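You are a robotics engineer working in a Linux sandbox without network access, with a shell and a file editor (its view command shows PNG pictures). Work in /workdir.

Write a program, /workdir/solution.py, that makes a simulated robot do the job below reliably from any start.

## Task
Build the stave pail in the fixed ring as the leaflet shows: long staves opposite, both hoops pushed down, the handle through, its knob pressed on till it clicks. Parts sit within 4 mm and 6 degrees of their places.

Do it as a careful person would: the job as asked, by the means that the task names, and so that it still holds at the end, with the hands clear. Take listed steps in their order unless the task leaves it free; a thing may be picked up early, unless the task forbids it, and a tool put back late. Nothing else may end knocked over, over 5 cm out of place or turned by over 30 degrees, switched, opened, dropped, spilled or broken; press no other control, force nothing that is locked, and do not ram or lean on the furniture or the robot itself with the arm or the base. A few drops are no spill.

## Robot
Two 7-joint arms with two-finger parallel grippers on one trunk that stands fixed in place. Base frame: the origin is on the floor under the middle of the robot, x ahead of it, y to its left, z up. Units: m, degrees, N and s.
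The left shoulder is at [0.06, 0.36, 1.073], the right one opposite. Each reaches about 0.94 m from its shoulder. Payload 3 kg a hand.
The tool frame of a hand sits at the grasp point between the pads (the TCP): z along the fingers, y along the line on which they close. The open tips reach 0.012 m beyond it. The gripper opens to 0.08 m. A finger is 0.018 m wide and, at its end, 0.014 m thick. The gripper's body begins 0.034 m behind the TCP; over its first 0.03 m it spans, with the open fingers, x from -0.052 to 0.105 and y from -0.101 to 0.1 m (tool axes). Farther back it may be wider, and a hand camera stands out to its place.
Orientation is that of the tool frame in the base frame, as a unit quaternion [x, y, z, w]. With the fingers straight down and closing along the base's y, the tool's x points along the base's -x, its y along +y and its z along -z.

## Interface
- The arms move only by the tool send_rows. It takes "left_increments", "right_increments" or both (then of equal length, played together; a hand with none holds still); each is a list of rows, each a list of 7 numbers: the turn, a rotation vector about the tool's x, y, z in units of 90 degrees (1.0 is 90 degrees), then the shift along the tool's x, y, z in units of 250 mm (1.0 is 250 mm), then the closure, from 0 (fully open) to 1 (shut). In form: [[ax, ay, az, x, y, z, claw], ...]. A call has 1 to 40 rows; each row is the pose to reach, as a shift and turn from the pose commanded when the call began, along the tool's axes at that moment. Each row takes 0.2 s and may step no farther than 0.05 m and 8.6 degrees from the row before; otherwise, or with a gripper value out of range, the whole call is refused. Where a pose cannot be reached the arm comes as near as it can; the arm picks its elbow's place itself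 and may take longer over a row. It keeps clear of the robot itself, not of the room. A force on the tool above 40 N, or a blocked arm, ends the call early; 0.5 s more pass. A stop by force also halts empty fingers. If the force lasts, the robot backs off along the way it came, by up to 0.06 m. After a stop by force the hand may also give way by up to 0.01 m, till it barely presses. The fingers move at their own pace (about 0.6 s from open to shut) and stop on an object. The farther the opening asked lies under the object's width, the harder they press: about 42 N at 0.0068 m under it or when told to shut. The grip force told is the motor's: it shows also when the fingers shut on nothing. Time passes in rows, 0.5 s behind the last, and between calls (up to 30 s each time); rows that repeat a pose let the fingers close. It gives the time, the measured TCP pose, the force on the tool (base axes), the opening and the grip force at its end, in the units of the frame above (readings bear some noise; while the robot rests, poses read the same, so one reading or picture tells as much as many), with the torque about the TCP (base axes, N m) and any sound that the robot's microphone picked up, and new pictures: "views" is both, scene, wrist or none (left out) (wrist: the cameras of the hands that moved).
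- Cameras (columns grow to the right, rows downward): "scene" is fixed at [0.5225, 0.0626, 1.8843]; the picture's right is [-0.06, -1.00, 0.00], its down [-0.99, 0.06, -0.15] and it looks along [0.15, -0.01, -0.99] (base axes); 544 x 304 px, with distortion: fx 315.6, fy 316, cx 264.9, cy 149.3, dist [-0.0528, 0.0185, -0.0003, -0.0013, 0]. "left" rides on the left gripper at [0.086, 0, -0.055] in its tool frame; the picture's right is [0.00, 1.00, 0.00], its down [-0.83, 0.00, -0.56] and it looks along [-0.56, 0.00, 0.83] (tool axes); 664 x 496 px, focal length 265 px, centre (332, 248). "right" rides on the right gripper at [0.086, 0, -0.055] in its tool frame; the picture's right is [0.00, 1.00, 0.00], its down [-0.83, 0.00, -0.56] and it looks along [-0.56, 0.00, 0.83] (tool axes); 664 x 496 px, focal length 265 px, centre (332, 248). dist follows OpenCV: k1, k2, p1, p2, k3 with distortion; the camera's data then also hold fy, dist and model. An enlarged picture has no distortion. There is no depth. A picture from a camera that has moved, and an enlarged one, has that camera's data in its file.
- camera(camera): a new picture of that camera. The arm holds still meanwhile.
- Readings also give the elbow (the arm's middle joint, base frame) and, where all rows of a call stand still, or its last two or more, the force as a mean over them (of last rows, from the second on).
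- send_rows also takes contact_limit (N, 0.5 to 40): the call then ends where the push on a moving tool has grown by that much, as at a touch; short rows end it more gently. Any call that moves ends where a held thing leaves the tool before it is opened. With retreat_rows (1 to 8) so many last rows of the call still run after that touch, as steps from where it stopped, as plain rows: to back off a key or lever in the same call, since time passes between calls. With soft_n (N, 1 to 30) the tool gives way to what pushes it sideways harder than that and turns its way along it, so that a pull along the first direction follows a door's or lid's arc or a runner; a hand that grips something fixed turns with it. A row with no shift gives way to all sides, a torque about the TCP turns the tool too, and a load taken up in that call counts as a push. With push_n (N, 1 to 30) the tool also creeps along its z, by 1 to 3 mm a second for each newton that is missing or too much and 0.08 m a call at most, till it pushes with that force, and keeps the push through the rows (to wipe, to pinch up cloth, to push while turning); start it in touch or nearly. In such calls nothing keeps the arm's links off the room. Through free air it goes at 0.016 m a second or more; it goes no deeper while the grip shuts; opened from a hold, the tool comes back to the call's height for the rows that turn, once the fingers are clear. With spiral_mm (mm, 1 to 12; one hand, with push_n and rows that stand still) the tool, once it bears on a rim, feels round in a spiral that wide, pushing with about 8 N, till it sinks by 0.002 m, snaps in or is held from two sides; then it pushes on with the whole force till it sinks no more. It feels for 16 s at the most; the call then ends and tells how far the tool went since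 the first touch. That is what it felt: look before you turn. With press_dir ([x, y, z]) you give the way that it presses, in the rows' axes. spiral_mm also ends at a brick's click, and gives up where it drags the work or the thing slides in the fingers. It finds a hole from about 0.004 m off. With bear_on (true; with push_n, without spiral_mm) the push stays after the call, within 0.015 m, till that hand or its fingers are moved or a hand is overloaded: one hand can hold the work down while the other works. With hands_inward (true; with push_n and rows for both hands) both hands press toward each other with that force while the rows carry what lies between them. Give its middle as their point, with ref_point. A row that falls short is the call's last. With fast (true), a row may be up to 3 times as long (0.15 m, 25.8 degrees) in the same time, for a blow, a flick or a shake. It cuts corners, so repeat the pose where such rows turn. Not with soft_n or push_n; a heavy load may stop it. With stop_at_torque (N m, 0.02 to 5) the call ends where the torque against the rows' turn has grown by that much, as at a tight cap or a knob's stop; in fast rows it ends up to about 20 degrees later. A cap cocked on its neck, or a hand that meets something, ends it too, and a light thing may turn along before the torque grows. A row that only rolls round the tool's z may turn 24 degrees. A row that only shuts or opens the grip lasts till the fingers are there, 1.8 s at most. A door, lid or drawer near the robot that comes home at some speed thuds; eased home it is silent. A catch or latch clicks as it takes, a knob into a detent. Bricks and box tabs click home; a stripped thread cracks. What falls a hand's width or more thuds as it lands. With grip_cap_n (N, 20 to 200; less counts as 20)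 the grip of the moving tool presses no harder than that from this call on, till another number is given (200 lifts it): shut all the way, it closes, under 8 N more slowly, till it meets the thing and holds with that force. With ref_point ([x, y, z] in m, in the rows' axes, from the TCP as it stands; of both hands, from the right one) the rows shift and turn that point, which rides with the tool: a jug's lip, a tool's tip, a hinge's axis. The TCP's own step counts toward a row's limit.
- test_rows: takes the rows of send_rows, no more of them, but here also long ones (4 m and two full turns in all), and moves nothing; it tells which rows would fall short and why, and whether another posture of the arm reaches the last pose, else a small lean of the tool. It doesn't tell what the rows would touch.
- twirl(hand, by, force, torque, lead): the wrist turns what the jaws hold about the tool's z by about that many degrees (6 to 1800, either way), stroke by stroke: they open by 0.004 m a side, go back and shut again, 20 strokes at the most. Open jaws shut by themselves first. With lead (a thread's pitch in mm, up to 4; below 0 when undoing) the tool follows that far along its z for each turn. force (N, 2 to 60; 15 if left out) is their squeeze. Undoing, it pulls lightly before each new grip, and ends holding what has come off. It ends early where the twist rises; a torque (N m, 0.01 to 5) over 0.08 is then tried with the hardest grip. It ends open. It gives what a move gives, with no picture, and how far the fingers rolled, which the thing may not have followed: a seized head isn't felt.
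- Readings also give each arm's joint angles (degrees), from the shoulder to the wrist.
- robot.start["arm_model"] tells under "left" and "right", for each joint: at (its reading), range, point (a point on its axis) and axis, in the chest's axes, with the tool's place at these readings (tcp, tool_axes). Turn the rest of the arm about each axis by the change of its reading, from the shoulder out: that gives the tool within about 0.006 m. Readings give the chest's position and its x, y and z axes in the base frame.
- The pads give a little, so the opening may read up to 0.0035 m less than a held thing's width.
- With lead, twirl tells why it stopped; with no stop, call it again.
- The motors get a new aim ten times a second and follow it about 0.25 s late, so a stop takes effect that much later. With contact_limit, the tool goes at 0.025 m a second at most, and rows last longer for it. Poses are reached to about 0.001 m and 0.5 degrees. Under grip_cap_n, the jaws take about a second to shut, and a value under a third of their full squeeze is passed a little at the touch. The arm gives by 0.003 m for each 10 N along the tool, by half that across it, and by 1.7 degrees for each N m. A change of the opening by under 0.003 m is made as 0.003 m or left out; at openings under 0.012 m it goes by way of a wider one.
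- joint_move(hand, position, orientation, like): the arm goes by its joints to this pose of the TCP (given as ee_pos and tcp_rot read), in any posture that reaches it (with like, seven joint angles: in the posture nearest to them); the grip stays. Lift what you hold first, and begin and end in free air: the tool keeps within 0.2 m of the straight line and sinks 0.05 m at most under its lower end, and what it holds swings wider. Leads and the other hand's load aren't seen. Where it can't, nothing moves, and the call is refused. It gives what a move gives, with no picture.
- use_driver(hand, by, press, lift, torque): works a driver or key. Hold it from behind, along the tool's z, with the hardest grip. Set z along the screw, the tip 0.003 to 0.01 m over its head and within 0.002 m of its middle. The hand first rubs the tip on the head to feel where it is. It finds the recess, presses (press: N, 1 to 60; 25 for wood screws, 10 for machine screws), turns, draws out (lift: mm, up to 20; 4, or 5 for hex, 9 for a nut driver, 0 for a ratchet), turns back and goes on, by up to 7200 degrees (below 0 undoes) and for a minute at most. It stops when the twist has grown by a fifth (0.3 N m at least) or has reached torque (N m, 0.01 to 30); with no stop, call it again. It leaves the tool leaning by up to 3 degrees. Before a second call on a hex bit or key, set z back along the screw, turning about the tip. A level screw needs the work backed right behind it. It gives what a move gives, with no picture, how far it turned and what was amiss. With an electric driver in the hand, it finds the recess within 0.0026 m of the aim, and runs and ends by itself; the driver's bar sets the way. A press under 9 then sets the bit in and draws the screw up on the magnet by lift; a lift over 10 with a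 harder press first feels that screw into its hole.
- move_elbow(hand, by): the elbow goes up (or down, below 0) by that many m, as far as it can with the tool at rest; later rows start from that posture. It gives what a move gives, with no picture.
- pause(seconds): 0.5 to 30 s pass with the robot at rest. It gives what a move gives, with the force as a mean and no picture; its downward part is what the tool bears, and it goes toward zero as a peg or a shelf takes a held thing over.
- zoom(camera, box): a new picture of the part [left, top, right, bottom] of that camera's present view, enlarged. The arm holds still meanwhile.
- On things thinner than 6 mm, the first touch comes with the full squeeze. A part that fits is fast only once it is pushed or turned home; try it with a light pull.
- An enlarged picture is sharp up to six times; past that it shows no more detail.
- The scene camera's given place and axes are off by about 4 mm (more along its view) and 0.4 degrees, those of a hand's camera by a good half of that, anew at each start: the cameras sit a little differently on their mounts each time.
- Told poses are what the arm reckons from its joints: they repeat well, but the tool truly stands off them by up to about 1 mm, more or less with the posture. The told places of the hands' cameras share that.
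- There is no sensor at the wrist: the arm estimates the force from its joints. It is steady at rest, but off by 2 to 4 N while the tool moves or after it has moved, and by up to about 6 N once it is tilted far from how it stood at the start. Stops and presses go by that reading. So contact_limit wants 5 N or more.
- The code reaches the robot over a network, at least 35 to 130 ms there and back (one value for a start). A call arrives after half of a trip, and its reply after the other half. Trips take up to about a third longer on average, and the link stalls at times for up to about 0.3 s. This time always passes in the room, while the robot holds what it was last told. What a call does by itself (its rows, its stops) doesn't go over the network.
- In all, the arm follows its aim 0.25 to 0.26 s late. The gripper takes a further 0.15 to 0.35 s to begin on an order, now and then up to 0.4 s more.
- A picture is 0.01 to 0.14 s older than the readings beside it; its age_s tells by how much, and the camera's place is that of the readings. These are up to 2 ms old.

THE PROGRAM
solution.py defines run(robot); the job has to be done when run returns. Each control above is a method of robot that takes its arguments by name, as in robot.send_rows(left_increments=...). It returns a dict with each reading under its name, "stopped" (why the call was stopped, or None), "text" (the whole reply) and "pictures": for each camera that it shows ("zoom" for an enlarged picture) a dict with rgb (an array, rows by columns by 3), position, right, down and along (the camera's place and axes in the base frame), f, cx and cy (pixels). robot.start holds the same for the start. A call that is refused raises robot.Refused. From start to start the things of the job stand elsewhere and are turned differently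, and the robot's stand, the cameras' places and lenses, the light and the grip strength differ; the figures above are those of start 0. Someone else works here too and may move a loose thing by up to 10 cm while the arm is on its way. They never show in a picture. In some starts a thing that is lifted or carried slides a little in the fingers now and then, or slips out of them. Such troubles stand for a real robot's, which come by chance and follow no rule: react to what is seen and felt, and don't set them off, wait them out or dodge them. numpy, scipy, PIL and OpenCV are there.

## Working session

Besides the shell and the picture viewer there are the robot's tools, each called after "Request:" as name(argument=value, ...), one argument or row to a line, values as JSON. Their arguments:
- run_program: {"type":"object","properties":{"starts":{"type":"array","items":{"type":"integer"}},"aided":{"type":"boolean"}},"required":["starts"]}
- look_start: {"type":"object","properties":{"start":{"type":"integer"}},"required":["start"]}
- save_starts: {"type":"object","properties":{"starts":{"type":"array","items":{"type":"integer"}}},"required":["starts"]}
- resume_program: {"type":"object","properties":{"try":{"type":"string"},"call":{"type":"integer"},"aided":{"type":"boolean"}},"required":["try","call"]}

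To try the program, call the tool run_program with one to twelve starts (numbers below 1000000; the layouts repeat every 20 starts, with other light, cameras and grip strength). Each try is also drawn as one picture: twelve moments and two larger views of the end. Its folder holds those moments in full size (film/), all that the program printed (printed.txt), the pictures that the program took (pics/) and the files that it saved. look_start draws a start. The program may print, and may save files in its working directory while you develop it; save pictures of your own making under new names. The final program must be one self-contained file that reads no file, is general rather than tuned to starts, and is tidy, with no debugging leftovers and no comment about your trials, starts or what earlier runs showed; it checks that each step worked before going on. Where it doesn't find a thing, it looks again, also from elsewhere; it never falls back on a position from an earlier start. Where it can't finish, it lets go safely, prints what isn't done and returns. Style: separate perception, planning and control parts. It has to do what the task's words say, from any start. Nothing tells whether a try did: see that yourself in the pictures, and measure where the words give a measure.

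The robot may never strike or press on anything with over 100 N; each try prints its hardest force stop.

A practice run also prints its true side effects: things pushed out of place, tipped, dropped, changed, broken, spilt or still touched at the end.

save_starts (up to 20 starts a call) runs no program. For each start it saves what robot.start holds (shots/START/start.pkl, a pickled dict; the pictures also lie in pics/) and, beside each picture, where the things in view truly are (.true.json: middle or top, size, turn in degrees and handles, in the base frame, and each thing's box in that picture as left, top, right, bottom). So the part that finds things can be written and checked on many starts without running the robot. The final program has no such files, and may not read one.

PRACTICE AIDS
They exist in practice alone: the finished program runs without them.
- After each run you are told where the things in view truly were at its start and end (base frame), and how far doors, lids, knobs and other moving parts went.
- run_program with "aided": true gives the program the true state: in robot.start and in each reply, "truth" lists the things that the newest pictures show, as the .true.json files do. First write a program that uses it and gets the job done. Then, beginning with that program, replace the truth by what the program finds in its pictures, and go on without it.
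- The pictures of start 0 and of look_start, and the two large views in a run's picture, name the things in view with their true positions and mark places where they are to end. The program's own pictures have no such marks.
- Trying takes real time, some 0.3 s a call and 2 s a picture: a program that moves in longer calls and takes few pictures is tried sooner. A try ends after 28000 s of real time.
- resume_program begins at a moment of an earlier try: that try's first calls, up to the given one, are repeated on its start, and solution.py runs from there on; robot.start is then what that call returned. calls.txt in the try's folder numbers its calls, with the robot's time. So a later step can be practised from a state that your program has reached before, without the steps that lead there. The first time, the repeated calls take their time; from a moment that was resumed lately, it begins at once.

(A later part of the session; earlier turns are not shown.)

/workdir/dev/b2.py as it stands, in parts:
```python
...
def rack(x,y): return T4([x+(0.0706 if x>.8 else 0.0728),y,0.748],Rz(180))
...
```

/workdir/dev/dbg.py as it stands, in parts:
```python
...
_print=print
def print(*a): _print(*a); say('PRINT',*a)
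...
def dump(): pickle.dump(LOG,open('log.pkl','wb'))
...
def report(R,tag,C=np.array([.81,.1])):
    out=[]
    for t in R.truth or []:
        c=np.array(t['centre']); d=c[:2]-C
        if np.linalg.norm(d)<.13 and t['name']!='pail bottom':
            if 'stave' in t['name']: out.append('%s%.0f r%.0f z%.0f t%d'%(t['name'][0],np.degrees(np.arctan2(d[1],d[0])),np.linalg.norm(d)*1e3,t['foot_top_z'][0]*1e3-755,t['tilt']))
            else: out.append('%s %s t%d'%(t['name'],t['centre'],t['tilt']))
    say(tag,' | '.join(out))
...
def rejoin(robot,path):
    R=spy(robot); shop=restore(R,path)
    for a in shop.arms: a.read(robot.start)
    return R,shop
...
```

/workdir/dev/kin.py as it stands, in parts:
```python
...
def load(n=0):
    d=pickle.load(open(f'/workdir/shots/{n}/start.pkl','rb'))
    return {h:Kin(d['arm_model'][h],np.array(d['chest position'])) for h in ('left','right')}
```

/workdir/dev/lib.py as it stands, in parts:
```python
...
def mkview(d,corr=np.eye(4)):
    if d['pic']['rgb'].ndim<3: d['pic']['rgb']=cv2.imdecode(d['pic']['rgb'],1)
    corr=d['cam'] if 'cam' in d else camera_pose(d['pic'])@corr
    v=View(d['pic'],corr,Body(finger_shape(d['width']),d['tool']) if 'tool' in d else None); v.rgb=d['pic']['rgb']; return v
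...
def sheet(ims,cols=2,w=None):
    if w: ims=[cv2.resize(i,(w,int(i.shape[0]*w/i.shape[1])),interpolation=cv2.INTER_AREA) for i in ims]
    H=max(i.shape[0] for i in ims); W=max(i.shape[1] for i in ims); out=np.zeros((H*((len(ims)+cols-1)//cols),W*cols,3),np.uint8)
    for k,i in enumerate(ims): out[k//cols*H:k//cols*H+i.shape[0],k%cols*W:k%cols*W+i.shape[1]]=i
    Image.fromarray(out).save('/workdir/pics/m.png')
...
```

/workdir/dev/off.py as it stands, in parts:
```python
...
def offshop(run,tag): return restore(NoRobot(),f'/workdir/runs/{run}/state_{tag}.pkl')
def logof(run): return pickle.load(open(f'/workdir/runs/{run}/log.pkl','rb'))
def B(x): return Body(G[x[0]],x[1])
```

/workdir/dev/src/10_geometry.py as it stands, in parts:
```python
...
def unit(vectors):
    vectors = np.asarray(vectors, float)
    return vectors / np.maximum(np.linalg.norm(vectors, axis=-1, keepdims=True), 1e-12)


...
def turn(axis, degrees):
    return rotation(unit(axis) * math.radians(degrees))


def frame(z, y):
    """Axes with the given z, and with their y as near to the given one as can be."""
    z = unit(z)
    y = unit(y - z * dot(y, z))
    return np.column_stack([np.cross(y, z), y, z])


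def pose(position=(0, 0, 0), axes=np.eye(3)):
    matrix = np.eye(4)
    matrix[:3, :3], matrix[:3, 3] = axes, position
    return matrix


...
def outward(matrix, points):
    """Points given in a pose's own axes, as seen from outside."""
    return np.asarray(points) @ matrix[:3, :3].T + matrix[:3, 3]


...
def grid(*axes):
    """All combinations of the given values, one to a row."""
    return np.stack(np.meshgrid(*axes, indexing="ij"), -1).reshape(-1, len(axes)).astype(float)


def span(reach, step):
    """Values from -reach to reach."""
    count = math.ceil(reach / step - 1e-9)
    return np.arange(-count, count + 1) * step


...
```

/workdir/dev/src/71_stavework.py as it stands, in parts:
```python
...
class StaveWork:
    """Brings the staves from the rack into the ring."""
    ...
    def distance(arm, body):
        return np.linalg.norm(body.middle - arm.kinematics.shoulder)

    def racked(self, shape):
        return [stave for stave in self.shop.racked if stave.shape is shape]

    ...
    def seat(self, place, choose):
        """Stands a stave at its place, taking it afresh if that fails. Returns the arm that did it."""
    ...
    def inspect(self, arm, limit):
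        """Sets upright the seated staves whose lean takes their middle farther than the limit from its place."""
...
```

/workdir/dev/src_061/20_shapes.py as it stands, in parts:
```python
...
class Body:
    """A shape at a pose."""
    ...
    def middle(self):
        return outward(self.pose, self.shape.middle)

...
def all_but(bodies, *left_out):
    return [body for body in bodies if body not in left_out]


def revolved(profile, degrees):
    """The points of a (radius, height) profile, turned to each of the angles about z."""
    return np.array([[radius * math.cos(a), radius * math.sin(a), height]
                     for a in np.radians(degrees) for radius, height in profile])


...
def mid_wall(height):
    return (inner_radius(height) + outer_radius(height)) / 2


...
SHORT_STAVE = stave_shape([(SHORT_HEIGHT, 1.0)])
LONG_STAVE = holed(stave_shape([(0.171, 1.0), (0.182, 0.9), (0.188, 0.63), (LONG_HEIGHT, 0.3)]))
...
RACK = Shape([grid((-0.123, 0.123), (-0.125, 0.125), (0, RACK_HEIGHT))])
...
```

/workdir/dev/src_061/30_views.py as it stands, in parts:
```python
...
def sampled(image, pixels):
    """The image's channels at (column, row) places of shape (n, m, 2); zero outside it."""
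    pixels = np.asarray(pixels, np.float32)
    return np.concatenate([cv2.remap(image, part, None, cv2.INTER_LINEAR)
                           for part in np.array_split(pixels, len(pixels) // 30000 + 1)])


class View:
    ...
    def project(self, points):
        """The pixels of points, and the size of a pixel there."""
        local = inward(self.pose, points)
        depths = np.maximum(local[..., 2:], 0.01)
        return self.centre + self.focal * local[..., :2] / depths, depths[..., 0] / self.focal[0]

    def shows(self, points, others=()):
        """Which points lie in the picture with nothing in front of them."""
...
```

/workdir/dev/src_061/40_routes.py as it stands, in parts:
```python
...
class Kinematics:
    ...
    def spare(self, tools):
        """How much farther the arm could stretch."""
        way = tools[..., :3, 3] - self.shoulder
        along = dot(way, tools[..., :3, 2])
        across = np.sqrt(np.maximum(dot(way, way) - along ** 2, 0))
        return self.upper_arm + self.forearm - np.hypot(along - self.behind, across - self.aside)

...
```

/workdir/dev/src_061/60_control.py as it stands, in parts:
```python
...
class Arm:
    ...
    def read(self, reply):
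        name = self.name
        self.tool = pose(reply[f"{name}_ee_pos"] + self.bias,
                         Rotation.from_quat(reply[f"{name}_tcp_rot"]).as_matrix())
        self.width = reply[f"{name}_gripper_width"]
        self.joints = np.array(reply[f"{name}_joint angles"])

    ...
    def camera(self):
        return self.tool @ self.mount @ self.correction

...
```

```bash
cd /workdir; cat dev/src/72_hoopwork.py dev/src/73_handlework.py; cat dev/dbg.py dev/m1.py dev/m3.py dev/b.sh dev/r.sh
```

```text
# ======================================================================================
# The job: the hoops
# ======================================================================================

class HoopWork:
    """Lays a hoop over the staves and pushes it down to its ledge."""

    WIDTHS = (0.001, 0.005)

    def __init__(self, shop, shape):
        self.shop, self.shape = shop, shape
        self.hoop = None

    def run(self):
        shop = self.shop
        shop.park(shop.right)
        self.lay_on(shop.left)
        self.hoop = Body(self.shape, hoop_seat(self.shape, shop.pail))
        shop.fitted.append(self.hoop)
        self.measure(shop.left)
        for _ in range(3):
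            self.push(shop.left, range(100, 181, 5))
            self.push(shop.right, range(260, 179, -5))
            self.measure(shop.right)
            distance, tilt = self.error()
            if distance < 0.0025 and tilt < 2:
                return
            print(f"The hoop is still {1000 * distance:.0f} mm off its ledge")
        raise Trouble("the hoop does not go down")

    def error(self):
        seat = hoop_seat(self.shape, self.shop.pail)
        return np.linalg.norm(self.hoop.pose[:3, 3] - seat[:3, 3]), angle(self.hoop.pose[:3, 2], Z)

    def lay_on(self, arm):
        shop = self.shop
        goals = hoop_goals(self.shape, centre_of_tops(shop.seated, shop.pail))
        for _ in range(ATTEMPTS):
            shop.fetch(arm, self.shape, hoop_grips, goals, HOOP_OPENING, self.WIDTHS)
            try:
                self.lower(arm, goals)
                return
            except Trouble as trouble:
                print(f"Laying a hoop on: {trouble}")
                shop.put_back(arm, HOOP_OPENING)
        raise Trouble("the hoop could not be laid on")

    def lower(self, arm, goals):
        """The inner finger cannot follow below the short staves' tops, so the hoop is let go there."""
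        shop = self.shop
        above, low = shop.choose_goal(arm, goals, LET_GO_OPENING)
        shop.travel(arm, arm.holding(above))
        shop.check_load(arm)
        arm.settle(arm.holding(above))
        arm.move(arm.holding(shifted(low, 0.02 * Z)), 0.008)
        shop.check_load(arm)
        end = arm.holding(low)
        end[2, 3] += shop.pail[2, 3] + SHORT_HEIGHT + 0.002 - finger_corners(end, LET_GO_OPENING)[:, 2].min()
        arm.settle(shifted(end, 0.018 * Z))
        if arm.feel(line(arm.tool, end, 0.003)):
            raise Trouble("it catches on the staves")
        arm.grip(LET_GO_OPENING)
        arm.load = None

    def measure(self, arm):
        shop, views = self.shop, []
        around = np.concatenate([body.cloud for body in shop.seated + shop.base])
        for view in shop.views_of(arm, outward(shop.pail, 0.07 * Z), 0.27, ((1.2, 0), (1, 0.8), (1, -0.8)), around):
            views.append(view)
            seen = refind_hoop(views, self.shape, shop.pail, shop.bodies(self.hoop))
            if seen:
                self.hoop.pose = seen.pose
                return
        raise Trouble("the hoop cannot be seen on the pail")

    def push(self, arm, bearings):
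        """Presses on the hoop's rim with the shut fingertips."""
        shop = self.shop
        shop.park(shop.other(arm))
        touch = plan_hoop_push(arm.kinematics, self.shape, shop.pail, bearings, shop.obstacles(arm))
        rim = self.hoop.cloud[:, 2].max() - (shop.pail[2, 3] + self.shape.ledge + self.shape.height)
        start = shifted(touch, (max(rim, 0) + 0.006) * Z)
        hover = shop.hover_over(arm, start, 0.0)
        shop.travel(arm, hover, 0.0)
        arm.move(start, 0.01)
        arm.settle(start)
        arm.feel(line(arm.tool, shifted(touch, -0.003 * Z), 0.0015), 12)
        arm.move(start, 0.005)
        arm.move(hover, 0.01)


# ======================================================================================
# The job: the handle and its knob
# ======================================================================================

class HandleWork:
    """The left hand puts the handle through, and holds it while the right presses the knob on."""

    WIDTHS = (0.017, 0.025)
    PLAY, PRESS_STEP, SAG = 0.0017, 0.0015, 0.001

    def __init__(self, shop):
        self.shop = shop
        self.uprights = self.crowns = self.entry = self.exit = self.axis = None

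    def measure_holes(self):
        shop, views = self.shop, []
        self.uprights = sorted((stave for stave in shop.seated if stave.shape is LONG_STAVE),
                               key=lambda stave: -stave.middle[1])
        self.crowns = np.concatenate([stave.cloud[stave.shape.cloud[:, 2] > SHORT_HEIGHT]
                                      for stave in self.uprights])
        for arm, leans in ((shop.right, ((1.0, -0.8), (1.5, 1.2))), (shop.left, ((1.0, 0.8), (0.1, 0)))):
            shop.park(shop.other(arm))
            views += shop.views_of(arm, self.crowns.mean(axis=0), 0.22, leans, self.crowns)
        for stave in self.uprights:
            others = shop.bodies(stave)
            stave.pose = fit(views, stave, [0.001, 0.002, 0.0005, 1, 1, 1.5], others, FOOT).pose
            if support(views, stave, others) < LEAST_SUPPORT:
                raise Trouble("the long staves cannot be made out")
        self.entry, self.exit = (outward(stave.pose, [outer_radius(HOLE_HEIGHT), 0, HOLE_HEIGHT])
                                 for stave in self.uprights)
        self.axis = unit(self.entry - self.exit)

    # ---------------------------------------------------------------- the handle

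    def put_through(self):
        shop, arm = self.shop, self.shop.left
        for _ in range(ATTEMPTS):
            self.measure_holes()
            goals = rolled_goals(self.entry - (ROD_LENGTH - self.PLAY) * self.axis, self.axis, ROD_LENGTH + 0.012)
            shop.fetch(arm, HANDLE, lambda body: round_grips(body, shop.table_height), goals,
                       ROUND_OPENING, self.WIDTHS)
            try:
                self.thread(arm, goals)
                return
            except Trouble as trouble:
                print(f"Putting the handle through: {trouble}")
                self.draw_out(arm)
                shop.park(shop.right)
                shop.put_back(arm, ROUND_OPENING)
        raise Trouble("the handle could not be put through")

    def thread(self, arm, goals):
        """Goes in by stages, aiming anew before each hole and seeing that the pail has not been pushed."""
        shop = self.shop
        before, home = shop.choose_goal(arm, goals, ROUND_OPENING)
        shop.travel(arm, arm.holding(shifted(before, 0.02 * self.axis)))
        shop.keep_out = outward(arm.holding(home), arm.cloud())
        self.watch()
        shop.keep_out = np.zeros((0, 3))
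        across = np.linalg.norm(self.entry - self.exit)
        offset = self.sight(arm)
        for depth in (-0.008, 0.012, across / 2, across - 0.02, across - 0.004, ROD_LENGTH - self.PLAY):
            wanted = pose(self.entry - depth * self.axis, home[:3, :3])
            for _ in range(3):
                tool = shifted(arm.holding(wanted), offset)
                if arm.feel(line(arm.tool, tool, 0.004, 1)):
                    raise Trouble("the handle meets something")
                arm.settle(tool)
                offset = self.sight(arm)
                if apart(shifted(arm.held().pose, -offset), wanted)[0] < 0.0008:
                    break

    def watch(self):
        """The right hand's camera looks at the handle's way from the side."""
        return self.shop.view(self.shop.right, self.entry, 0.35 * Z - X, 0.25, 0, self.crowns, self.axis)

    def sight(self, arm):
        """Sees where the held handle is as against the long staves, with both hands' cameras.

        Returns by how much the arm's told place is off here.
        """
        shop = self.shop
        around = np.concatenate([self.crowns, arm.held().cloud])
        views = [arm.look(around), shop.other(arm).look(around)]
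        others = [*shop.bodies(), arm.held()]
        offsets = [register(view, self.uprights, others) for view in views]
        if any(np.linalg.norm(offset) > 0.003 for offset in offsets):
            raise Trouble("the pail has been pushed")
        load = refind_held(views, shifted(arm.tool, -offsets[0]), arm.load, shop.bodies())
        if not load:
            raise Trouble("the handle cannot be made out")
        arm.load = load
        return offsets[0]

    def draw_out(self, arm):
        self.shop.keep_out = np.zeros((0, 3))
        depth = dot(self.entry - arm.held().pose[:3, 3], self.axis) if arm.load else -1
        if depth > -0.015:
            arm.move(shifted(arm.tool, (depth + 0.02) * self.axis), 0.006)

    # ---------------------------------------------------------------- the knob

    def fit_knob(self):
        shop = self.shop
        try:
            self.bring_knob(shop.right)
            self.release(shop.right)
        finally:
            self.release(shop.left)

    def release(self, arm):
        self.shop.fitted.append(arm.held())
        arm.grip(ROUND_OPENING)
        arm.load = None
        arm.move(backed(arm.tool, 0.04), 0.008)

    def bring_knob(self, arm):
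        shop = self.shop
        handle = shop.left.held()
        goals = rolled_goals(outward(handle.pose, KNOB_DEPTH * Z), -handle.pose[:3, 2], KNOB_DEPTH + 0.03)
        for _ in range(ATTEMPTS):
            shop.fetch(arm, KNOB, lambda body: round_grips(body, shop.table_height), goals,
                       ROUND_OPENING, self.WIDTHS)
            try:
                self.put_knob_on(arm, goals)
                return
            except Trouble as trouble:
                print(f"Putting the knob on: {trouble}")
                shop.put_back(arm, ROUND_OPENING)
        raise Trouble("the knob could not be put on")

    def put_knob_on(self, arm, goals):
        shop = self.shop
        far, home = shop.choose_goal(arm, goals, ROUND_OPENING)
        shop.travel(arm, arm.holding(far))
        way = -home[:3, 2]
        side = np.cross(way, Z)
        for aside in self.SAG * Z + 0.002 * np.array([0 * Z, -Z, Z, side, -side]):
            tool = arm.holding(shifted(home, -(KNOB_DEPTH + 0.01) * way))
            for gap in (0.01, 0.004):
                arm.move(tool, 0.008)
                arm.settle(tool)
                tool = arm.holding(shifted(self.aim_knob(arm, home), aside - (KNOB_DEPTH + gap) * way))
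            arm.settle(tool)
            if self.press(arm, way, 0.004) or self.is_fast(arm, tool):
                return
            print("The knob has not clicked; trying again")
        arm.move(arm.holding(far), 0.008)
        raise Trouble("the knob does not click")

    def aim_knob(self, arm, home):
        """The knob's pose when it is home, in the places that its own arm tells."""
        shop = self.shop
        handle, upright = shop.left.held(), self.uprights[1]
        view = arm.look(np.concatenate([arm.held().cloud, padded(handle.pose[:3, 3], 0.03)]))
        arm.load = refind_held([view], arm.tool, arm.load, [*shop.bodies(), handle]) or arm.load
        offset = register(view, [upright], [*shop.bodies(), handle, arm.held()])
        handle = fit([view], handle, [0.0007, 0.0007, 0.002, 0, 0, 0], [*shop.bodies(), arm.held()])
        return pose(outward(handle.pose, KNOB_DEPTH * Z) + offset, home[:3, :3])

    def press(self, arm, way, gap):
        """Presses the knob on while the other hand holds the handle against it. Tells whether it clicked.

        The arms give under the load. How far they have given is the measure of the force, and
        both are steered back against it so that the pail bears nothing.
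        """
        shop, holder = self.shop, self.shop.other(arm)
        starts = {hand: hand.tool[:3, 3] for hand in shop.arms}
        sent = {hand: np.zeros(3) for hand in shop.arms}
        gone, given = dict(sent), 0.0
        while True:
            steps = {arm: self.PRESS_STEP * way - 0.7 * (gone[arm] - dot(gone[arm], way) * way),
                     holder: -0.7 * gone[holder] - (given > 0.001) * 0.6 * self.PRESS_STEP * way}
            reply = shift_together(shop.robot, steps)
            sent = {hand: sent[hand] + steps[hand] for hand in steps}
            gone = {hand: hand.tool[:3, 3] - starts[hand] for hand in steps}
            closed, given = dot(gone[arm] - gone[holder], way), dot(sent[arm] - gone[arm], way)
            clicked = "snap" in reply["text"] or "click" in reply["text"]
            if (clicked or reply["stopped"] or closed > gap + KNOB_DEPTH + 0.006
                    or given > (0.003 if closed < gap + 0.003 else 0.019)):
                break
        if not reply["stopped"]:
            shift_together(shop.robot, {arm: closed * way - sent[arm], holder: -sent[holder]})
        return clicked

    @staticmethod
    def is_fast(arm, off):
        """Tries to draw the knob off with a light pull, and tells whether it holds."""
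        home = arm.tool
        held = arm.feel(line(home, off, 0.002), 8)
        if held:
            arm.move(home, 0.002)
        return held

    def check(self):
        """Sees that the handle lies through both holes, with its knob all the way on."""
        shop = self.shop
        knob, handle = shop.fitted[-2:]
        shop.park(shop.left)
        self.watch()
        view = shop.right.look(np.concatenate([self.crowns, handle.cloud, knob.cloud]))
        register(view, self.uprights, shop.bodies())
        for body in (handle, knob):
            body.pose = fit([view], body, [0.001, 0.001, 0.004, 0.5, 0.5, 0], shop.bodies(body), reach=0.005).pose
            if support([view], body, shop.bodies(body)) < LEAST_SUPPORT:
                raise Trouble("the handle and its knob are not where they were let go")
        if abs(inward(handle.pose, knob.pose[:3, 3])[2] - KNOB_DEPTH) > 0.003:
            raise Trouble("the knob is not all the way on")




import pickle,sys,time as _time
np.set_printoptions(precision=1,suppress=True,linewidth=200)
LOG=[]; CALLS=[0]; QUIET=open('dbg.txt','w'); G=globals()
def say(*a): _print('[%d]'%CALLS[0],*a,file=QUIET,flush=True)
_print=print
def print(*a): _print(*a); say('PRINT',*a)
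class Spy:
    def __init__(s,r): s._r=r; s.start=r.start; s.Refused=r.Refused; s.truth=r.start.get('truth'); s.pic=None; s.last=None
    def __getattr__(s,n):
        f=getattr(s._r,n)
        def g(**kw):
            CALLS[0]+=1; r=f(**kw)
            if r.get('pictures'): s.truth=r.get('truth'); s.pic=list(r['pictures'].values())[0]
            if 'time' in r: s.last=r
            for l in r['text'].split('\n'):
                if 'heard' in l or 'out of reach' in l: say('   ',l[:150])
            if r.get('stopped'): say('    STOP',r['stopped'][:70],r['left_wrist_force'],r['right_wrist_force'])
            if 'left_increments' in kw and 'right_increments' in kw: say('   both',*(np.array(r[k])*f for k,f in(('left_ee_pos',1e3),('right_ee_pos',1e3),('left_wrist_force',1),('right_wrist_force',1))))
            return r
        return g
def nm(shape): return next((k for k,v in G.items() if v is shape),None)
def near(truth,body):
    key={'SHO':'short','LON':'long','BRO':'broad','NAR':'narrow','HAN':'pail handle','KNO':'knob'}[nm(body.shape)[:3]]
    truth=[t for t in truth or [] if key in t['name']]
    if not truth: return ''
    t=min(truth,key=lambda t:np.linalg.norm(np.array(t['centre'])-body.middle))
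    return 'vs truth %s tilt %s/%.1f'%((body.middle-t['centre']+OFF)*1e3,t['tilt'],angle(body.pose[:3,2],Z))
OFF=np.zeros(3)
def pack(x):
    if isinstance(x,list): return [pack(y) for y in x]
    if isinstance(x,Body): return (nm(x.shape),x.pose)
    return nm(x) if isinstance(x,Shape) else x
def spy(robot):
    R=Spy(robot); look=Arm.look
    def look2(s,around=None):
        v=look(s,around); pic=dict(R.pic); pic['rgb']=cv2.imencode('.jpg',np.ascontiguousarray(pic['rgb'],np.uint8),[1,97])[1]
        v.rec=dict(pic=pic,cam=v.pose,tool=s.tool,width=s.width,truth=R.truth,call=CALLS[0],arm=s.name); return v
    Arm.look=look2
    def wrap(name,show):
        f=G[name]
        def g(views,*a):
            a0=[pack(x) for x in a]; r=f(views,*a); t=[x for v in views for x in v.rec.get('truth') or []]
            for v in views: v.rec['cam']=v.pose
            LOG.append(dict(fn=name,views=[v.rec for v in views],args=a0,out=r and r.pose))
            out='NONE' if r is None else show(r,views,t,*a)
            if out: say(name[7:],out)
            return r
        G[name]=g
    def st(r,views,t,shape,place,others,*a):
        l,s,f=stance(r,place); return 'lean %.1f sway %.1f foot %s sup %.2f %s'%(l,s,f*1e3,support(views,r,others),near(t,r))
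    def se(r,views,t,stave,place,others):
        l,s,f=stance(r,place); sup=support(views,r,others)
        if abs(l)>1.5 or abs(s)>1.5 or np.abs(f).max()>.002 or sup<.6: return '%.0f '%azimuth(place[:3,0])+st(r,views,t,0,place,others)
    def hd(r,views,t,tool,load,others):
        b=Body(r.shape,tool@r.pose); d=r.pose@inverse(load.pose)
        return '%s shift %s turn %s sup %.2f %s'%(nm(r.shape)[:3],d[:3,3]*1e3,np.degrees(Rotation.from_matrix(d[:3,:3]).as_rotvec()),support(views,b,others),near(t,b))
    def ot(r,views,t,*a): return '%s %s sup %.2f %s'%(nm(r.shape),r.middle*1e3,support(views,r,a[-1]),near(t,r))
    wrap('refind_racked',st); wrap('refind_seated',se); wrap('refind_held',hd); wrap('refind_resting',ot); wrap('refind_hoop',ot)
    frs=G['find_racked_staves']
    def frs2(views,rack):
        e=dict(fn='frs',views=[v.rec for v in views],args=[rack.pose],out=None); LOG.append(e); r=frs(views,rack); e['out']=pack(r)
        say('rack',rack.middle*1e3,' '.join('%.0f,%.0f:%.2f'%(*b.middle[:2]*1e3,support(views,b,[rack,*all_but(r,b)])) for b in r)); return r
    G['find_racked_staves']=frs2
    fp=G['footprints']
    def fp2(view,tint,variants,count=3,known=()):
        r=fp(view,tint,variants,count,known); LOG.append(dict(fn='fp',views=[view.rec],args=[tint,nm(variants[0].shape),pack(list(known))],out=pack(r)))
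        say('footprints',nm(variants[0].shape),[tuple(int(x) for x in b.middle*1e3) for b in r]); return r
    G['footprints']=fp2
    reg=G['register']
    def reg2(v,l,o): r=reg(v,l,o); say('reg',v.rec['arm'][0],r*1e3,*['%.2f'%support([v],b,o) for b in l]); return r
    G['register']=reg2
    return R
def dump(): pickle.dump(LOG,open('log.pkl','wb'))
def save(shop,tag):
    S=dict(call=CALLS[0],arms=[(a.bias,a.correction,a.mount,a.kinematics.__dict__,pack(a.load),a.source,a.opening,a.focal,a.centre,a.picture_size) for a in shop.arms],
      tint=shop.tint,pail=shop.pail,rack=shop.rack.pose,floor=shop.floor,last={k:v for k,v in shop.robot.last.items() if k!='pictures'},**{k:pack(getattr(shop,k)) for k in ('racked','seated','fitted')})
    pickle.dump(S,open('state_%s.pkl'%tag,'wb')); say('STATE',tag)
def restore(R,path):
    S=pickle.load(open(path,'rb')); B=lambda x: x and Body(G[x[0]],x[1]); shop=Workshop.__new__(Workshop); shop.robot=R; arms=[]; CALLS[0]=S['call']; R.last=S['last']
    for name,t in zip(('left','right'),S['arms']):
        a=Arm.__new__(Arm); a.robot,a.name=R,name; a.kinematics=Kinematics.__new__(Kinematics)
        a.bias,a.correction,a.mount,a.kinematics.__dict__,l,a.source,a.opening,a.focal,a.centre,a.picture_size=t; a.load=B(l); a.read(S['last']); arms.append(a)
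    shop.left,shop.right=shop.arms=tuple(arms); shop.tint,shop.floor,shop.rack=S['tint'],S['floor'],Body(RACK,S['rack']); shop.set_pail(S['pail']); shop.keep_out=np.zeros((0,3))
    for k in ('racked','seated','fitted'): setattr(shop,k,[B(x) for x in S[k]])
    OFF[:]=np.array([.81,.1,.755])-shop.pail[:3,3]
    return shop
def report(R,tag,C=np.array([.81,.1])):
    out=[]
    for t in R.truth or []:
        c=np.array(t['centre']); d=c[:2]-C
        if np.linalg.norm(d)<.13 and t['name']!='pail bottom':
            if 'stave' in t['name']: out.append('%s%.0f r%.0f z%.0f t%d'%(t['name'][0],np.degrees(np.arctan2(d[1],d[0])),np.linalg.norm(d)*1e3,t['foot_top_z'][0]*1e3-755,t['tilt']))
            else: out.append('%s %s t%d'%(t['name'],t['centre'],t['tilt']))
    say(tag,' | '.join(out))
def job(robot,first=0,path=None,last=9,leave=True):
    R=spy(robot); t=_time.time(); shop=restore(R,path) if path else Workshop(R)
    seat,insp=StaveWork.seat,StaveWork.inspect
    def seat2(s,place,choose): say('=== seat',round(azimuth(place[:3,0]))); return seat(s,place,choose)
    def insp2(s,arm,lim): insp(s,arm,lim); report(R,'   ->')
    StaveWork.seat,StaveWork.inspect=seat2,insp2
    steps=steps_of(shop)
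    try:
        for k in range(first,min(last+1,len(steps))):
            say('######## step',k,steps[k][0])
            if k==6 and first==6: steps[k][1].__self__.__dict__.update(restore_handle(shop))
            steps[k][1]()
            if k==0: OFF[:]=np.array([.81,.1,.755])-shop.pail[:3,3]; say('survey',shop.pail[:3,3]*1e3,shop.right.bias*1e3)
            report(R,'   =>'); save(shop,str(k))
    except (Trouble,robot.Refused) as e:
        import traceback; print('GAVE UP',k,e); say(traceback.format_exc()); save(shop,'fail')
    finally: dump(); _print('real',round(_time.time()-t))
    if leave: shop.leave()
def restore_handle(shop):
    u=sorted((b for b in shop.seated if b.shape is LONG_STAVE),key=lambda b:-b.middle[1]); a,b=(outward(x.pose,[outer_radius(HOLE_HEIGHT),0,HOLE_HEIGHT]) for x in u)
    return dict(uprights=u,crowns=np.concatenate([x.cloud[x.shape.cloud[:,2]>SHORT_HEIGHT] for x in u]),entry=a,exit=b,axis=unit(a-b))
def rejoin(robot,path):
    R=spy(robot); shop=restore(R,path)
    for a in shop.arms: a.read(robot.start)
    return R,shop
def shot(v,name): cv2.imwrite(name,cv2.imdecode(v.rec['pic']['rgb'],1)[...,::-1])
def run(robot): job(robot)
def snap(R):
    r=R.camera(camera='scene'); return [(t['name'][:6],t['centre'],t['tilt']) for t in r['truth'] if ('long' in t['name'] or 'bottom' in t['name'])]
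def run(robot):
    R,shop=rejoin(robot,'/workdir/runs/051_start22/state_fail.pkl'); W=StaveWork(shop); W.handover=min(W.racked(SHORT_STAVE), key=lambda s: W.distance(shop.left, s)).pose
    _print(snap(R))
    try:
        W.inspect(shop.right,.0035); _print(snap(R))
        arm=W.seat(shop.pail@pose(axes=turn(Z,90)),W.choose_long); W.inspect(arm,.0035); _print(snap(R))
    finally: dump()
#!/bin/bash
cd /workdir; cat dev/src/[0-8]*.py dev/dbg.py "$@" > solution.py; python3 -c "import solution" && python3 -m pyflakes solution.py 2>/dev/null | head
#!/bin/bash
# r.sh run state first [last]
cd /workdir; p=/workdir/runs/$1/state_$2.pkl
echo "def run(robot): job(robot,$3,'$p',${4:-9})" > dev/m2.py; dev/b.sh dev/m2.py
python3 -c "import pickle;print('call',pickle.load(open('$p','rb'))['call'])"
```

```bash
cd /workdir; cat dev/off.py dev/lib.py dev/ed.py; sed -n 470,485p runs/061_start57/calls.txt | cut -c1-150; python3 - <<'E'
import pickle
S=pickle.load(open('runs/061_start57/state_fail.pkl','rb'))
print(S['call'],[(n,p[:3,3].round(3)) for n,p in S['racked']],len(S['seated']))
E
```

```text
exec(open('/workdir/dev/lib.py').read())
import os
os.makedirs('/tmp/off',exist_ok=True); os.chdir('/tmp/off'); exec(open('/workdir/dev/dbg.py').read()); os.chdir('/workdir'); print=_print
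np.set_printoptions(precision=3)
class NoRobot:
    Refused=KeyError
def offshop(run,tag): return restore(NoRobot(),f'/workdir/runs/{run}/state_{tag}.pkl')
def logof(run): return pickle.load(open(f'/workdir/runs/{run}/log.pkl','rb'))
def B(x): return Body(G[x[0]],x[1])
import glob,pickle,sys,time,json
exec(''.join(open(f).read() for f in sorted(glob.glob('/workdir/dev/src/[0-9]*.py'))))
from PIL import Image
np.set_printoptions(precision=2,suppress=True,linewidth=200)
def data(n): return pickle.load(open(sorted(glob.glob(f'/workdir/runs/*_start{n}/data.pkl'))[-1],'rb'))
def mkview(d,corr=np.eye(4)):
    if d['pic']['rgb'].ndim<3: d['pic']['rgb']=cv2.imdecode(d['pic']['rgb'],1)
    corr=d['cam'] if 'cam' in d else camera_pose(d['pic'])@corr
    v=View(d['pic'],corr,Body(finger_shape(d['width']),d['tool']) if 'tool' in d else None); v.rgb=d['pic']['rgb']; return v
def draw(v,bodies,others=(),k=1):
    im=cv2.cvtColor(v.lab,cv2.COLOR_Lab2RGB); im=cv2.resize((im*255).astype(np.uint8),None,fx=k,fy=k,interpolation=cv2.INTER_CUBIC)
    for b in bodies:
        i=v.edges_of(b,[o for o in [*bodies,*others] if o is not b])
        if len(i):
            for p in (v.normals_of(b,i)[0]+.5)*k-.5: cv2.circle(im,(int(p[0]*16),int(p[1]*16)),10,(255,0,255),-1,cv2.LINE_AA,4)
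    return im
def sheet(ims,cols=2,w=None):
    if w: ims=[cv2.resize(i,(w,int(i.shape[0]*w/i.shape[1])),interpolation=cv2.INTER_AREA) for i in ims]
    H=max(i.shape[0] for i in ims); W=max(i.shape[1] for i in ims); out=np.zeros((H*((len(ims)+cols-1)//cols),W*cols,3),np.uint8)
    for k,i in enumerate(ims): out[k//cols*H:k//cols*H+i.shape[0],k%cols*W:k%cols*W+i.shape[1]]=i
    Image.fromarray(out).save('/workdir/pics/m.png')
PAIL=pose([.81,.1,.755])
def rackb(x,y): return Body(LONG_STAVE if x>.8 else SHORT_STAVE,pose([x+(0.0706 if x>.8 else 0.0728),y,0.748],turn(Z,180)))
def calibrated(D):
    out={}
    for arm in('left','right'):
        P,C=calibrate([mkview(d) for d in D['views'] if d['tag']=='cal' and d['arm']==arm],PAIL); out[arm]=(PAIL[:3,3]-P[:3,3],C)
    def mk(d):
        b,C=out[d['arm']]; v=mkview(d,C); v.pose[:3,3]+=b; return v
    return mk
def sub(p,*pairs):
    p='/workdir/dev/src/'+p; s=open(p).read()
    for a,b in pairs:
        if isinstance(a,tuple): i=s.index(a[0]); a=s[i:s.index(a[1],i)] if a[1] else s[i:]
        assert a in s,(p,a); s=s.replace(a,b)
    open(p,'w').write(s)
470 729.1 s zoom
471 734.1 s send_rows
472 735.0 s send_rows
473 736.0 s send_rows
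474 736.9 s send_rows
475 737.0 s zoom
476 744.0 s send_rows
477 745.0 s send_rows
478 746.0 s send_rows
479 746.9 s send_rows
480 747.0 s zoom
481 759.6 s send_rows
482 760.6 s send_rows
483 761.5 s send_rows
484 762.5 s send_rows
485 765.5 s send_rows
842 [('SHORT_STAVE', array([ 0.723, -0.18 ,  0.748])), ('SHORT_STAVE', array([ 0.723, -0.263,  0.748])), ('SHORT_STAVE', array([ 0.791, -0.264,  0.748])), ('SHORT_STAVE', array([ 0.723, -0.099,  0.748]))] 6
```

```bash
cd /workdir; grep -n "=== seat" -B6 -A4 runs/061_start57/dbg.txt | tail -14 | cut -c1-220
cat > dev/m3.py <<'E'
def snap(R):
    r=R.camera(camera='scene'); return [(t['name'][:11],t['centre'],t['tilt']) for t in r['truth'] if ('bottom' in t['name'])]
def run(robot):
    R,shop=rejoin(robot,'/workdir/runs/061_start57/state_fail.pkl'); W=StaveWork(shop); W.handover=min(W.racked(SHORT_STAVE), key=lambda s: W.distance(shop.left, s)).pose
    for a in shop.arms: a.load=None
    _print(snap(R))
    try:
        W.inspect(shop.left,.0035); _print((shop.base[1].pose-shop.pail)[:3,3]*1e3)
        for d in (234,126,198,162):
            arm=W.seat(shop.pail@pose(axes=turn(Z,d)),W.choose_short); W.inspect(arm,.0035); _print(snap(R),(shop.base[1].pose-shop.pail)[:3,3]*1e3); report(R,'->')
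    finally: dump()
E
dev/b.sh dev/m3.py
```

```text
100-[498] held SHO shift [-0.2 -0.   0.5] turn [0.  0.1 0.1] sup 0.77 vs truth [ 0.1 -0.1  0.9] tilt 1/0.5
101-[500] held SHO shift [-0.2  0.1 -0.3] turn [ 0.1 -0.  -0.1] sup 0.77 vs truth [0.5 0.9 0.8] tilt 0/0.3
--
206-  File "solution.py", line 2525, in job
207-    steps[k][1]()
208-    ~~~~~~~~~~~^^
209-  File "solution.py", line 1843, in run
210-    arm = self.seat(self.shop.pail @ pose(axes=turn(Z, degrees)), choose)
211-  File "solution.py", line 2517, in seat2
212:    def seat2(s,place,choose): say('=== seat',round(azimuth(place[:3,0]))); return seat(s,place,choose)
213-                                                                                   ~~~~^^^^^^^^^^^^^^^^
214-  File "solution.py", line 1895, in seat
215-    raise Trouble("a stave could not be seated")
216-<run_path>.Trouble: a stave could not be seated
```

Request:
resume_program(
  try="061_start57",
  call=479,
  aided=true,
)

```text
start 57: the program crashed; ended at 1042 s after 179 calls; force stops 0; side effects: none; picture: runs/062_start57/film.png
truly, at the start (base frame, m): long stave middle [0.854, -0.263, 0.843], turned -180.0 degrees; short stave middle [0.785, -0.18, 0.81], turned -180.0 degrees; short stave middle [0.785, -0.097, 0.81], turned -180.0 degrees; short stave middle [0.717, -0.263, 0.81], turned -180.0 degrees; short stave middle [0.717, -0.18, 0.81], turned -180.0 degrees; long stave middle [0.854, -0.097, 0.843], turned -180.0 degrees; short stave middle [0.717, -0.097, 0.81], turned -180.0 degrees; short stave middle [0.649, -0.263, 0.81], turned -180.0 degrees; short stave middle [0.649, -0.18, 0.81], turned -180.0 degrees; short stave middle [0.649, -0.097, 0.81], turned -180.0 degrees; broad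 hoop middle [0.943, 0.347, 0.749], turned -73.0 degrees; narrow hoop middle [0.701, 0.41, 0.746], turned -94.0 degrees; pail handle middle [0.644, 0.134, 0.758], turned 0.0 degrees; handle knob middle [0.724, -0.012, 0.75], turned 9.0 degrees
truly, at the end (base frame, m): long stave middle [0.809, 0.028, 0.85], turned -90.0 degrees; short stave middle [0.88, 0.122, 0.817], turned 19.0 degrees; short stave middle [0.879, 0.076, 0.817], turned -17.0 degrees; short stave middle [0.717, -0.263, 0.81], turned -180.0 degrees; short stave middle [0.717, -0.18, 0.81], turned 179.0 degrees; long stave middle [0.809, 0.172, 0.85], turned 91.0 degrees; short stave middle [0.853, 0.16, 0.817], turned 55.0 degrees; short stave middle [0.766, 0.042, 0.817], turned -125.0 degrees; short stave middle [0.766, 0.16, 0.817], turned 127.0 degrees; short stave middle [0.852, 0.04, 0.818], turned -54.0 degrees; broad hoop middle [0.943, 0.347, 0.749], turned -73.0 degrees; narrow hoop middle [0.701, 0.41, 0.746], turned -94.0 degrees; pail handle middle [0.644, 0.134, 0.758], turned 0.0 degrees; handle knob middle [0.724, -0.012, 0.75], turned 9.0 degrees; pail bottom middle [0.81, 0.101, 0.761], turned -89.0 degrees
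[('pail bottom', [0.807, 0.1, 0.761], 0)]
[-2.4 -0.1  0. ]
The bottom has shifted; dragging it back
[('pail bottom', [0.81, 0.101, 0.761], 0)] [-0.2  1.   0. ]
[('pail bottom', [0.81, 0.101, 0.761], 0)] [-0.   1.1  0. ]
Taking a stave: it is not where it stood
Taking a stave: it is not where it stood
Taking a stave: it is not where it stood
Taking a stave: it is not where it stood
Taking a stave: it is not where it stood
Taking a stave: it is not where it stood
Traceback (most recent call last):
  File "solution.py", line 2627, in run
    arm=W.seat(shop.pail@pose(axes=turn(Z,d)),W.choose_short); W.inspect(arm,.0035); _print(snap(R),(shop.base[1].pose-shop.pail)[:3,3]*1e3); report(R,'->')
  File "solution.py", line 1924, in seat
    self.fetch(arm, stave, plan.grip)
    ~~~~~~~~~~^^^^^^^^^^^^^^^^^^^^^^^
  File "solution.py", line 1976, in fetch
    raise Trouble("a stave could not be taken from the rack")
<run_path>.Trouble: a stave could not be taken from the rack
```

```bash
cd /workdir; rm -f pics/m.png; ls runs/061_start58 runs/061_start58/film | head -40; grep -h "left the tool" -B2 runs/0[56]*/dbg.txt | cut -c1-170; python3 - <<'E'
import cv2,numpy as np,glob
ims=[]
for r in ('061_start58','061_start46','051_start20','061_start55'):
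    im=cv2.imread(f'runs/{r}/film.png'); print(im.shape); h=im.shape[0]
    ims.append(im)
E
```

```text
runs/061_start58:
calls.txt
dbg.txt
film
film.png
log.pkl
pics
printed.txt
solution.py
state_0.pkl
state_fail.pkl

runs/061_start58/film:
00_0s.png
01_18s.png
02_36s.png
03_56s.png
04_73s.png
05_90s.png
06_101s.png
07_123s.png
08_150s.png
09_185s.png
10_219s.png
11_246s.png
[103] held LON shift [ 0.  -0.2 -0.6] turn [-0.   0.3 -0.4] sup 0.87 vs truth [-0.6 -1.6  0. ] tilt 0/0.3
[104]     heard: thud
[104]     STOP stopped in row 10 (right hand): the held thing left the tool; the comm [-0.1, 0.5, 0.3] [-0.3, 1.1, -1.5]
--
[315] held SHO shift [-0.3 -0.2 -0.4] turn [ 0.1 -0.1  0.1] sup 0.81 vs truth [ 0.5 -0.2 -0.4] tilt 0/0.1
[331] racked lean 0.1 sway 0.1 foot [0.8 0.6 0.2] sup 0.81 vs truth [-0.2 -0.2  0.7] tilt 0/0.1
[334]     STOP stopped in row 5 (left hand): the held thing left the tool; the comman [0.9, -3.3, 0.3] [0.4, 2.3, -0.7]
--
[499] === seat -162
[505] racked lean 0.0 sway 0.1 foot [-0.   0.5  0.1] sup 0.77 vs truth [-0.9 -0.4  0.7] tilt 0/0.1
[508]     STOP stopped in row 5 (right hand): the held thing left the tool; the comma [0.6, 1.1, 0.0] [0.1, -0.3, -1.2]
--
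[153] held LON shift [ 0.3  0.4 -0.9] turn [-0.3  0.   0.1] sup 0.87 vs truth [-0.3 -0.7  0.2] tilt 0/0.1
[154]     heard: thud
[154]     STOP stopped in row 14 (left hand): the held thing left the tool; the comma [1.1, 0.8, -0.3] [-0.6, -0.7, -0.8]
(1000, 1280, 3)
(1000, 1280, 3)
(1000, 1280, 3)
(1000, 1280, 3)
```

```bash
cd /workdir; python3 - <<'E'
import cv2,numpy as np,glob
ims=[]
for r in ('061_start58','061_start46','051_start20','061_start55'):
    im=cv2.imread(f'runs/{r}/film.png'); ims.append(im[-400:])
cv2.imwrite('pics/m.png',cv2.resize(np.vstack(ims),None,fx=.9,fy=.9,interpolation=cv2.INTER_AREA))
E
```

```text
(no output)
```

View /workdir/pics/m.png

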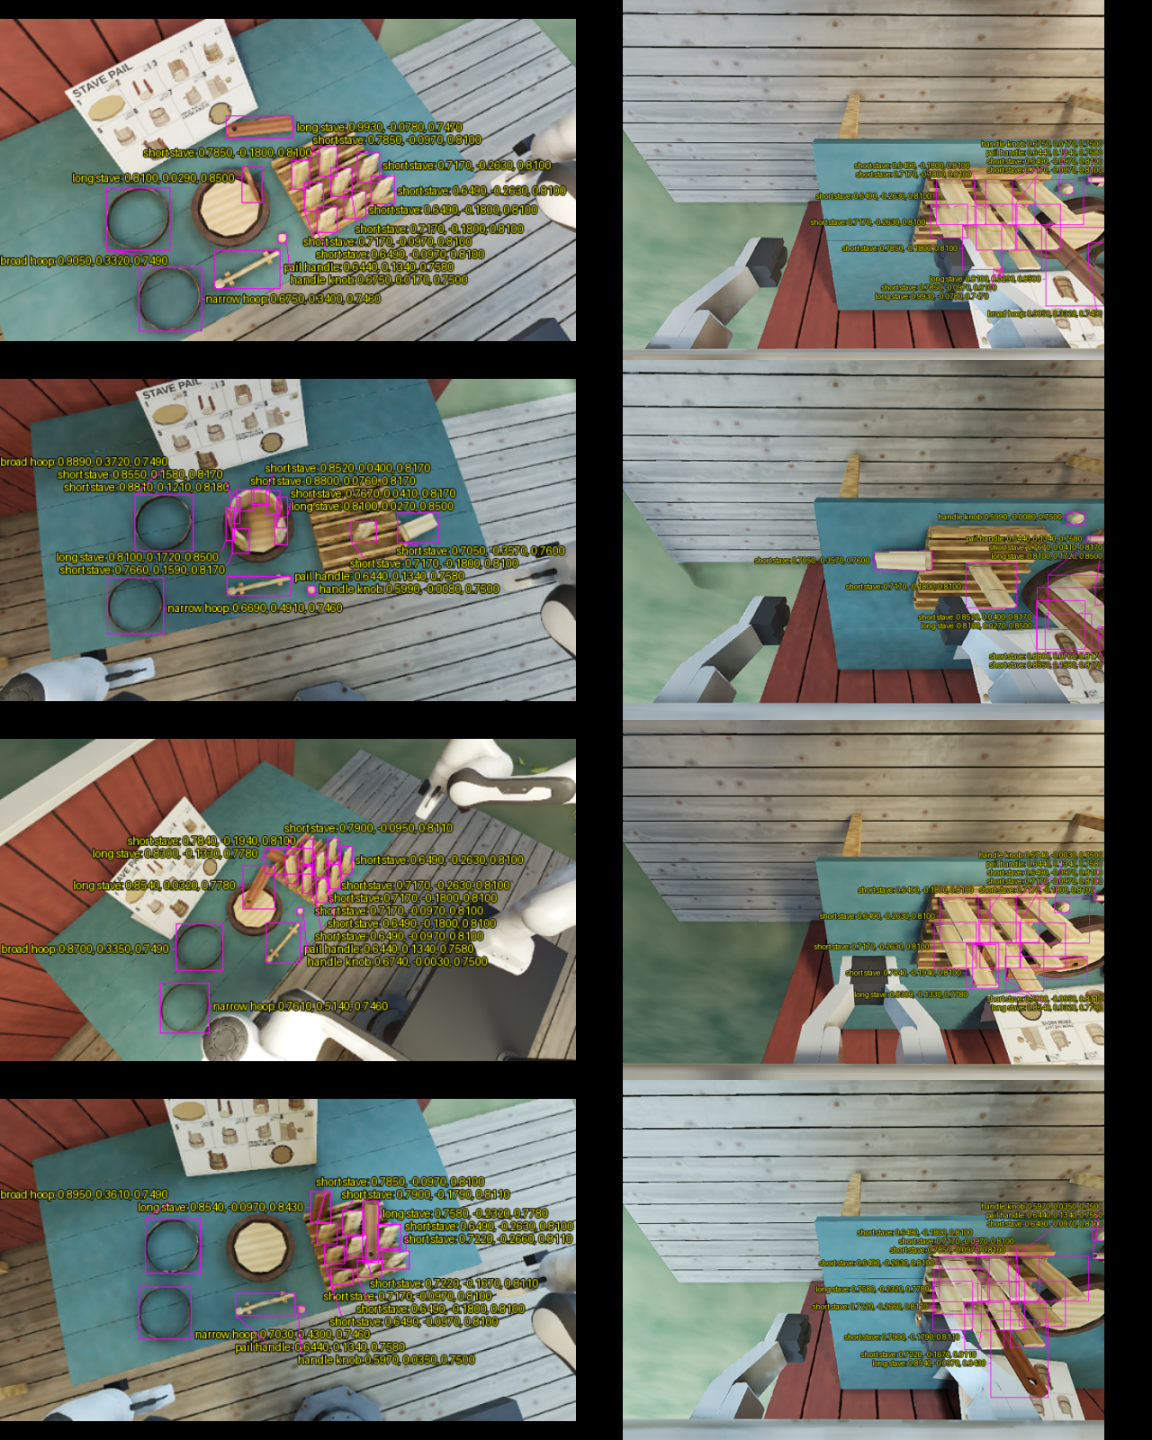

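```bash
cd /workdir; rm -f pics/m.png; cat > dev/t9.py <<'E'
exec(open('/workdir/dev/off.py').read())
ims=[]
for r in ('061_start58','061_start46','051_start20','061_start55'):
    L=logof(r); e=[x for x in L if x['fn']=='frs'][0]
    v=mkview(e['views'][1]); ims.append(v.rgb)
sheet(ims,2,600)
E
python3 dev/t9.py; python3 - <<'E'
import sys
exec(open('/workdir/dev/off.py').read())
s=offshop('061_start58','0')
for a in s.arms:
    k=a.kinematics; print(k.shoulder,k.upper_arm,k.forearm,k.behind,k.aside,k.twist_range)
k=s.right.kinematics
for y in(-.45,-.36,-.2,-.08,0):
  out=[]
  for sl in (0,20,45,60,75):
    xs=np.arange(.7,1.2,.005); 
    ok=[x for x in xs if k.spare(pose((x,y,.755),frame(turn(np.cross(unit([x-.06,y+.36,0]),Z),sl)@-Z,Y)))>.003]
    out.append(round(max(ok),3))
  print(y,out)
E
```

```text
[0.06  0.36  1.073] 0.32659395279153597 0.392729143303626 0.20706317878732686 0.0880037498660572 [-209.051  118.949]
[ 0.061 -0.362  1.075] 0.32663804126280216 0.3927170609993918 0.20704537339322607 0.08801604033617742 [-119.018  208.982]
-0.45 [np.float64(0.85), np.float64(0.905), np.float64(0.94), np.float64(0.93), np.float64(0.925)]
-0.36 [np.float64(0.855), np.float64(0.91), np.float64(0.945), np.float64(0.935), np.float64(0.93)]
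-0.2 [np.float64(0.84), np.float64(0.895), np.float64(0.93), np.float64(0.92), np.float64(0.915)]
-0.08 [np.float64(0.805), np.float64(0.865), np.float64(0.9), np.float64(0.89), np.float64(0.88)]
0 [np.float64(0.765), np.float64(0.83), np.float64(0.865), np.float64(0.86), np.float64(0.85)]
```

View /workdir/pics/m.png

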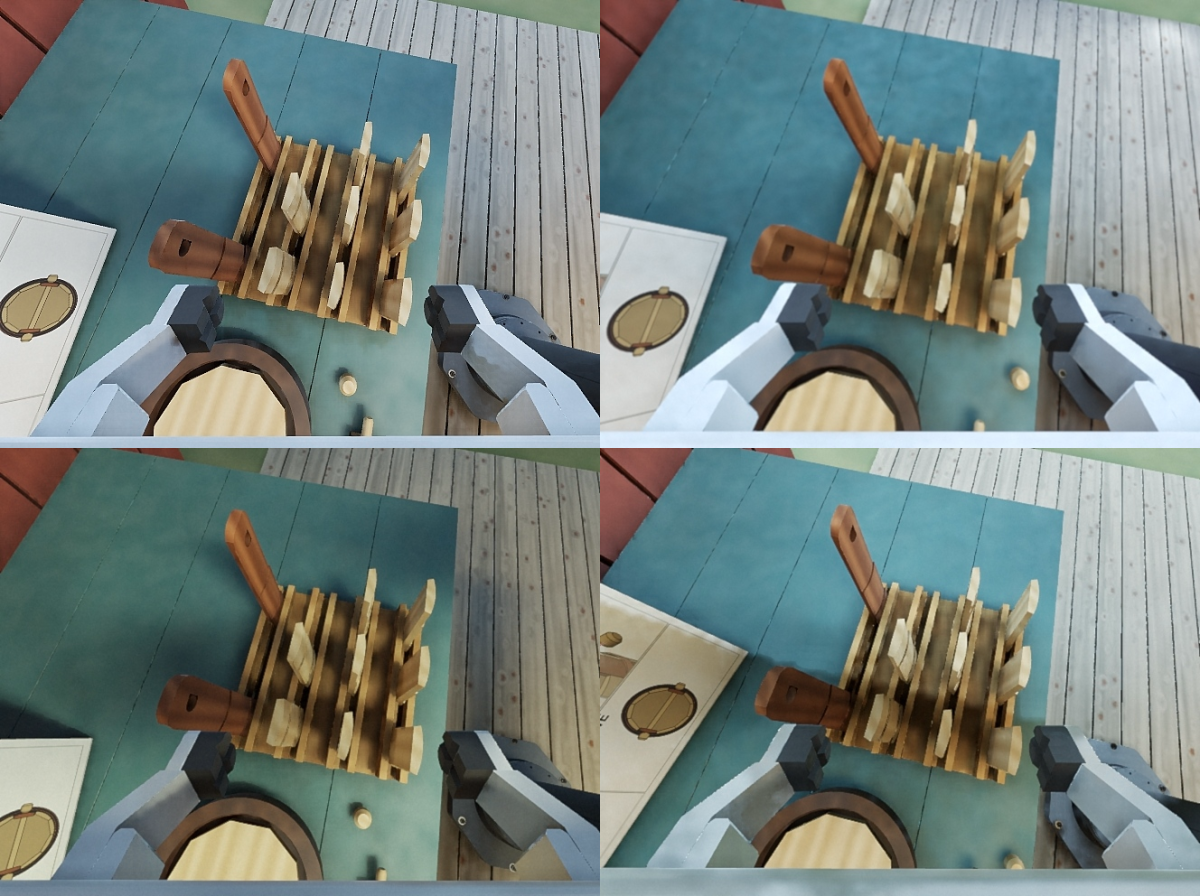

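```bash
cd /workdir; rm -f pics/m.png; cat > dev/t9.py <<'E'
exec(open('/workdir/dev/off.py').read())
import matplotlib; matplotlib.use('Agg'); import matplotlib.pyplot as plt
def core(shape):
    H=2*shape.middle[2]; hs=np.arange(.015,H-.025,.008); return np.array([[mid_wall(h),y,h] for h in hs for y in span(.014,.007)])
def col(v,p):
    im=cv2.GaussianBlur(v.rgb.astype(np.float32),(0,0),1); return np.log(sampled(im,v.project(p)[0][None])[0]+4)
runs=sorted(glob.glob('runs/061_*'))+sorted(glob.glob('runs/051_*'))[:2]
fig,ax=plt.subplots(4,6,figsize=(18,12)); ax=ax.ravel()
for k,r in enumerate(runs):
    L=logof(r[5:]); e=[x for x in L if x['fn']=='frs'][-1]; rack=Body(RACK,e['args'][0]); st=[B(x) for x in e['out']]; s=offshop(r[5:],'0')
    D={}
    for d in e['views']:
        v=mkview(d)
        for b in st:
            p=outward(b.pose,core(b.shape)); p=p[v.shows(p,[rack,*all_but(st,b)])]
            if len(p): D.setdefault('long' if b.shape is LONG_STAVE else 'short',[]).append(col(v,p))
        for n,p in (('rack',outward(rack.pose,grid(span(.11,.006),span(.11,.02),[.02]))),('ring',outward(s.pail,revolved([(.095,.016)],range(0,360,5)))),('bot',outward(s.pail,grid(span(.04,.01),span(.04,.01),[.012])))):
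            p=p[v.shows(p,st)]
            if len(p): D.setdefault(n,[]).append(col(v,p))
    for n,c in dict(rack='y',ring='k',short='b',long='r',bot='g').items():
        x=np.concatenate(D[n]); ax[2*k].plot(x[:,0]-x[:,1],x[:,1]-x[:,2],'.',c=c,ms=2); ax[2*k+1].plot(x[:,0]-x[:,2],x[:,1],'.',c=c,ms=2)
    ax[2*k].axis([-.1,1,-.1,1.2]); ax[2*k+1].axis([0,1.8,3,5.6]); ax[2*k].set_title(r[5:])
plt.tight_layout(); plt.savefig('pics/m.png',dpi=75)
E
python3 dev/t9.py
```

```text
Traceback (most recent call last):
  File "/workdir/dev/t9.py", line 2, in <module>
    import matplotlib; matplotlib.use('Agg'); import matplotlib.pyplot as plt
    ^^^^^^^^^^^^^^^^^
ModuleNotFoundError: No module named 'matplotlib'
```

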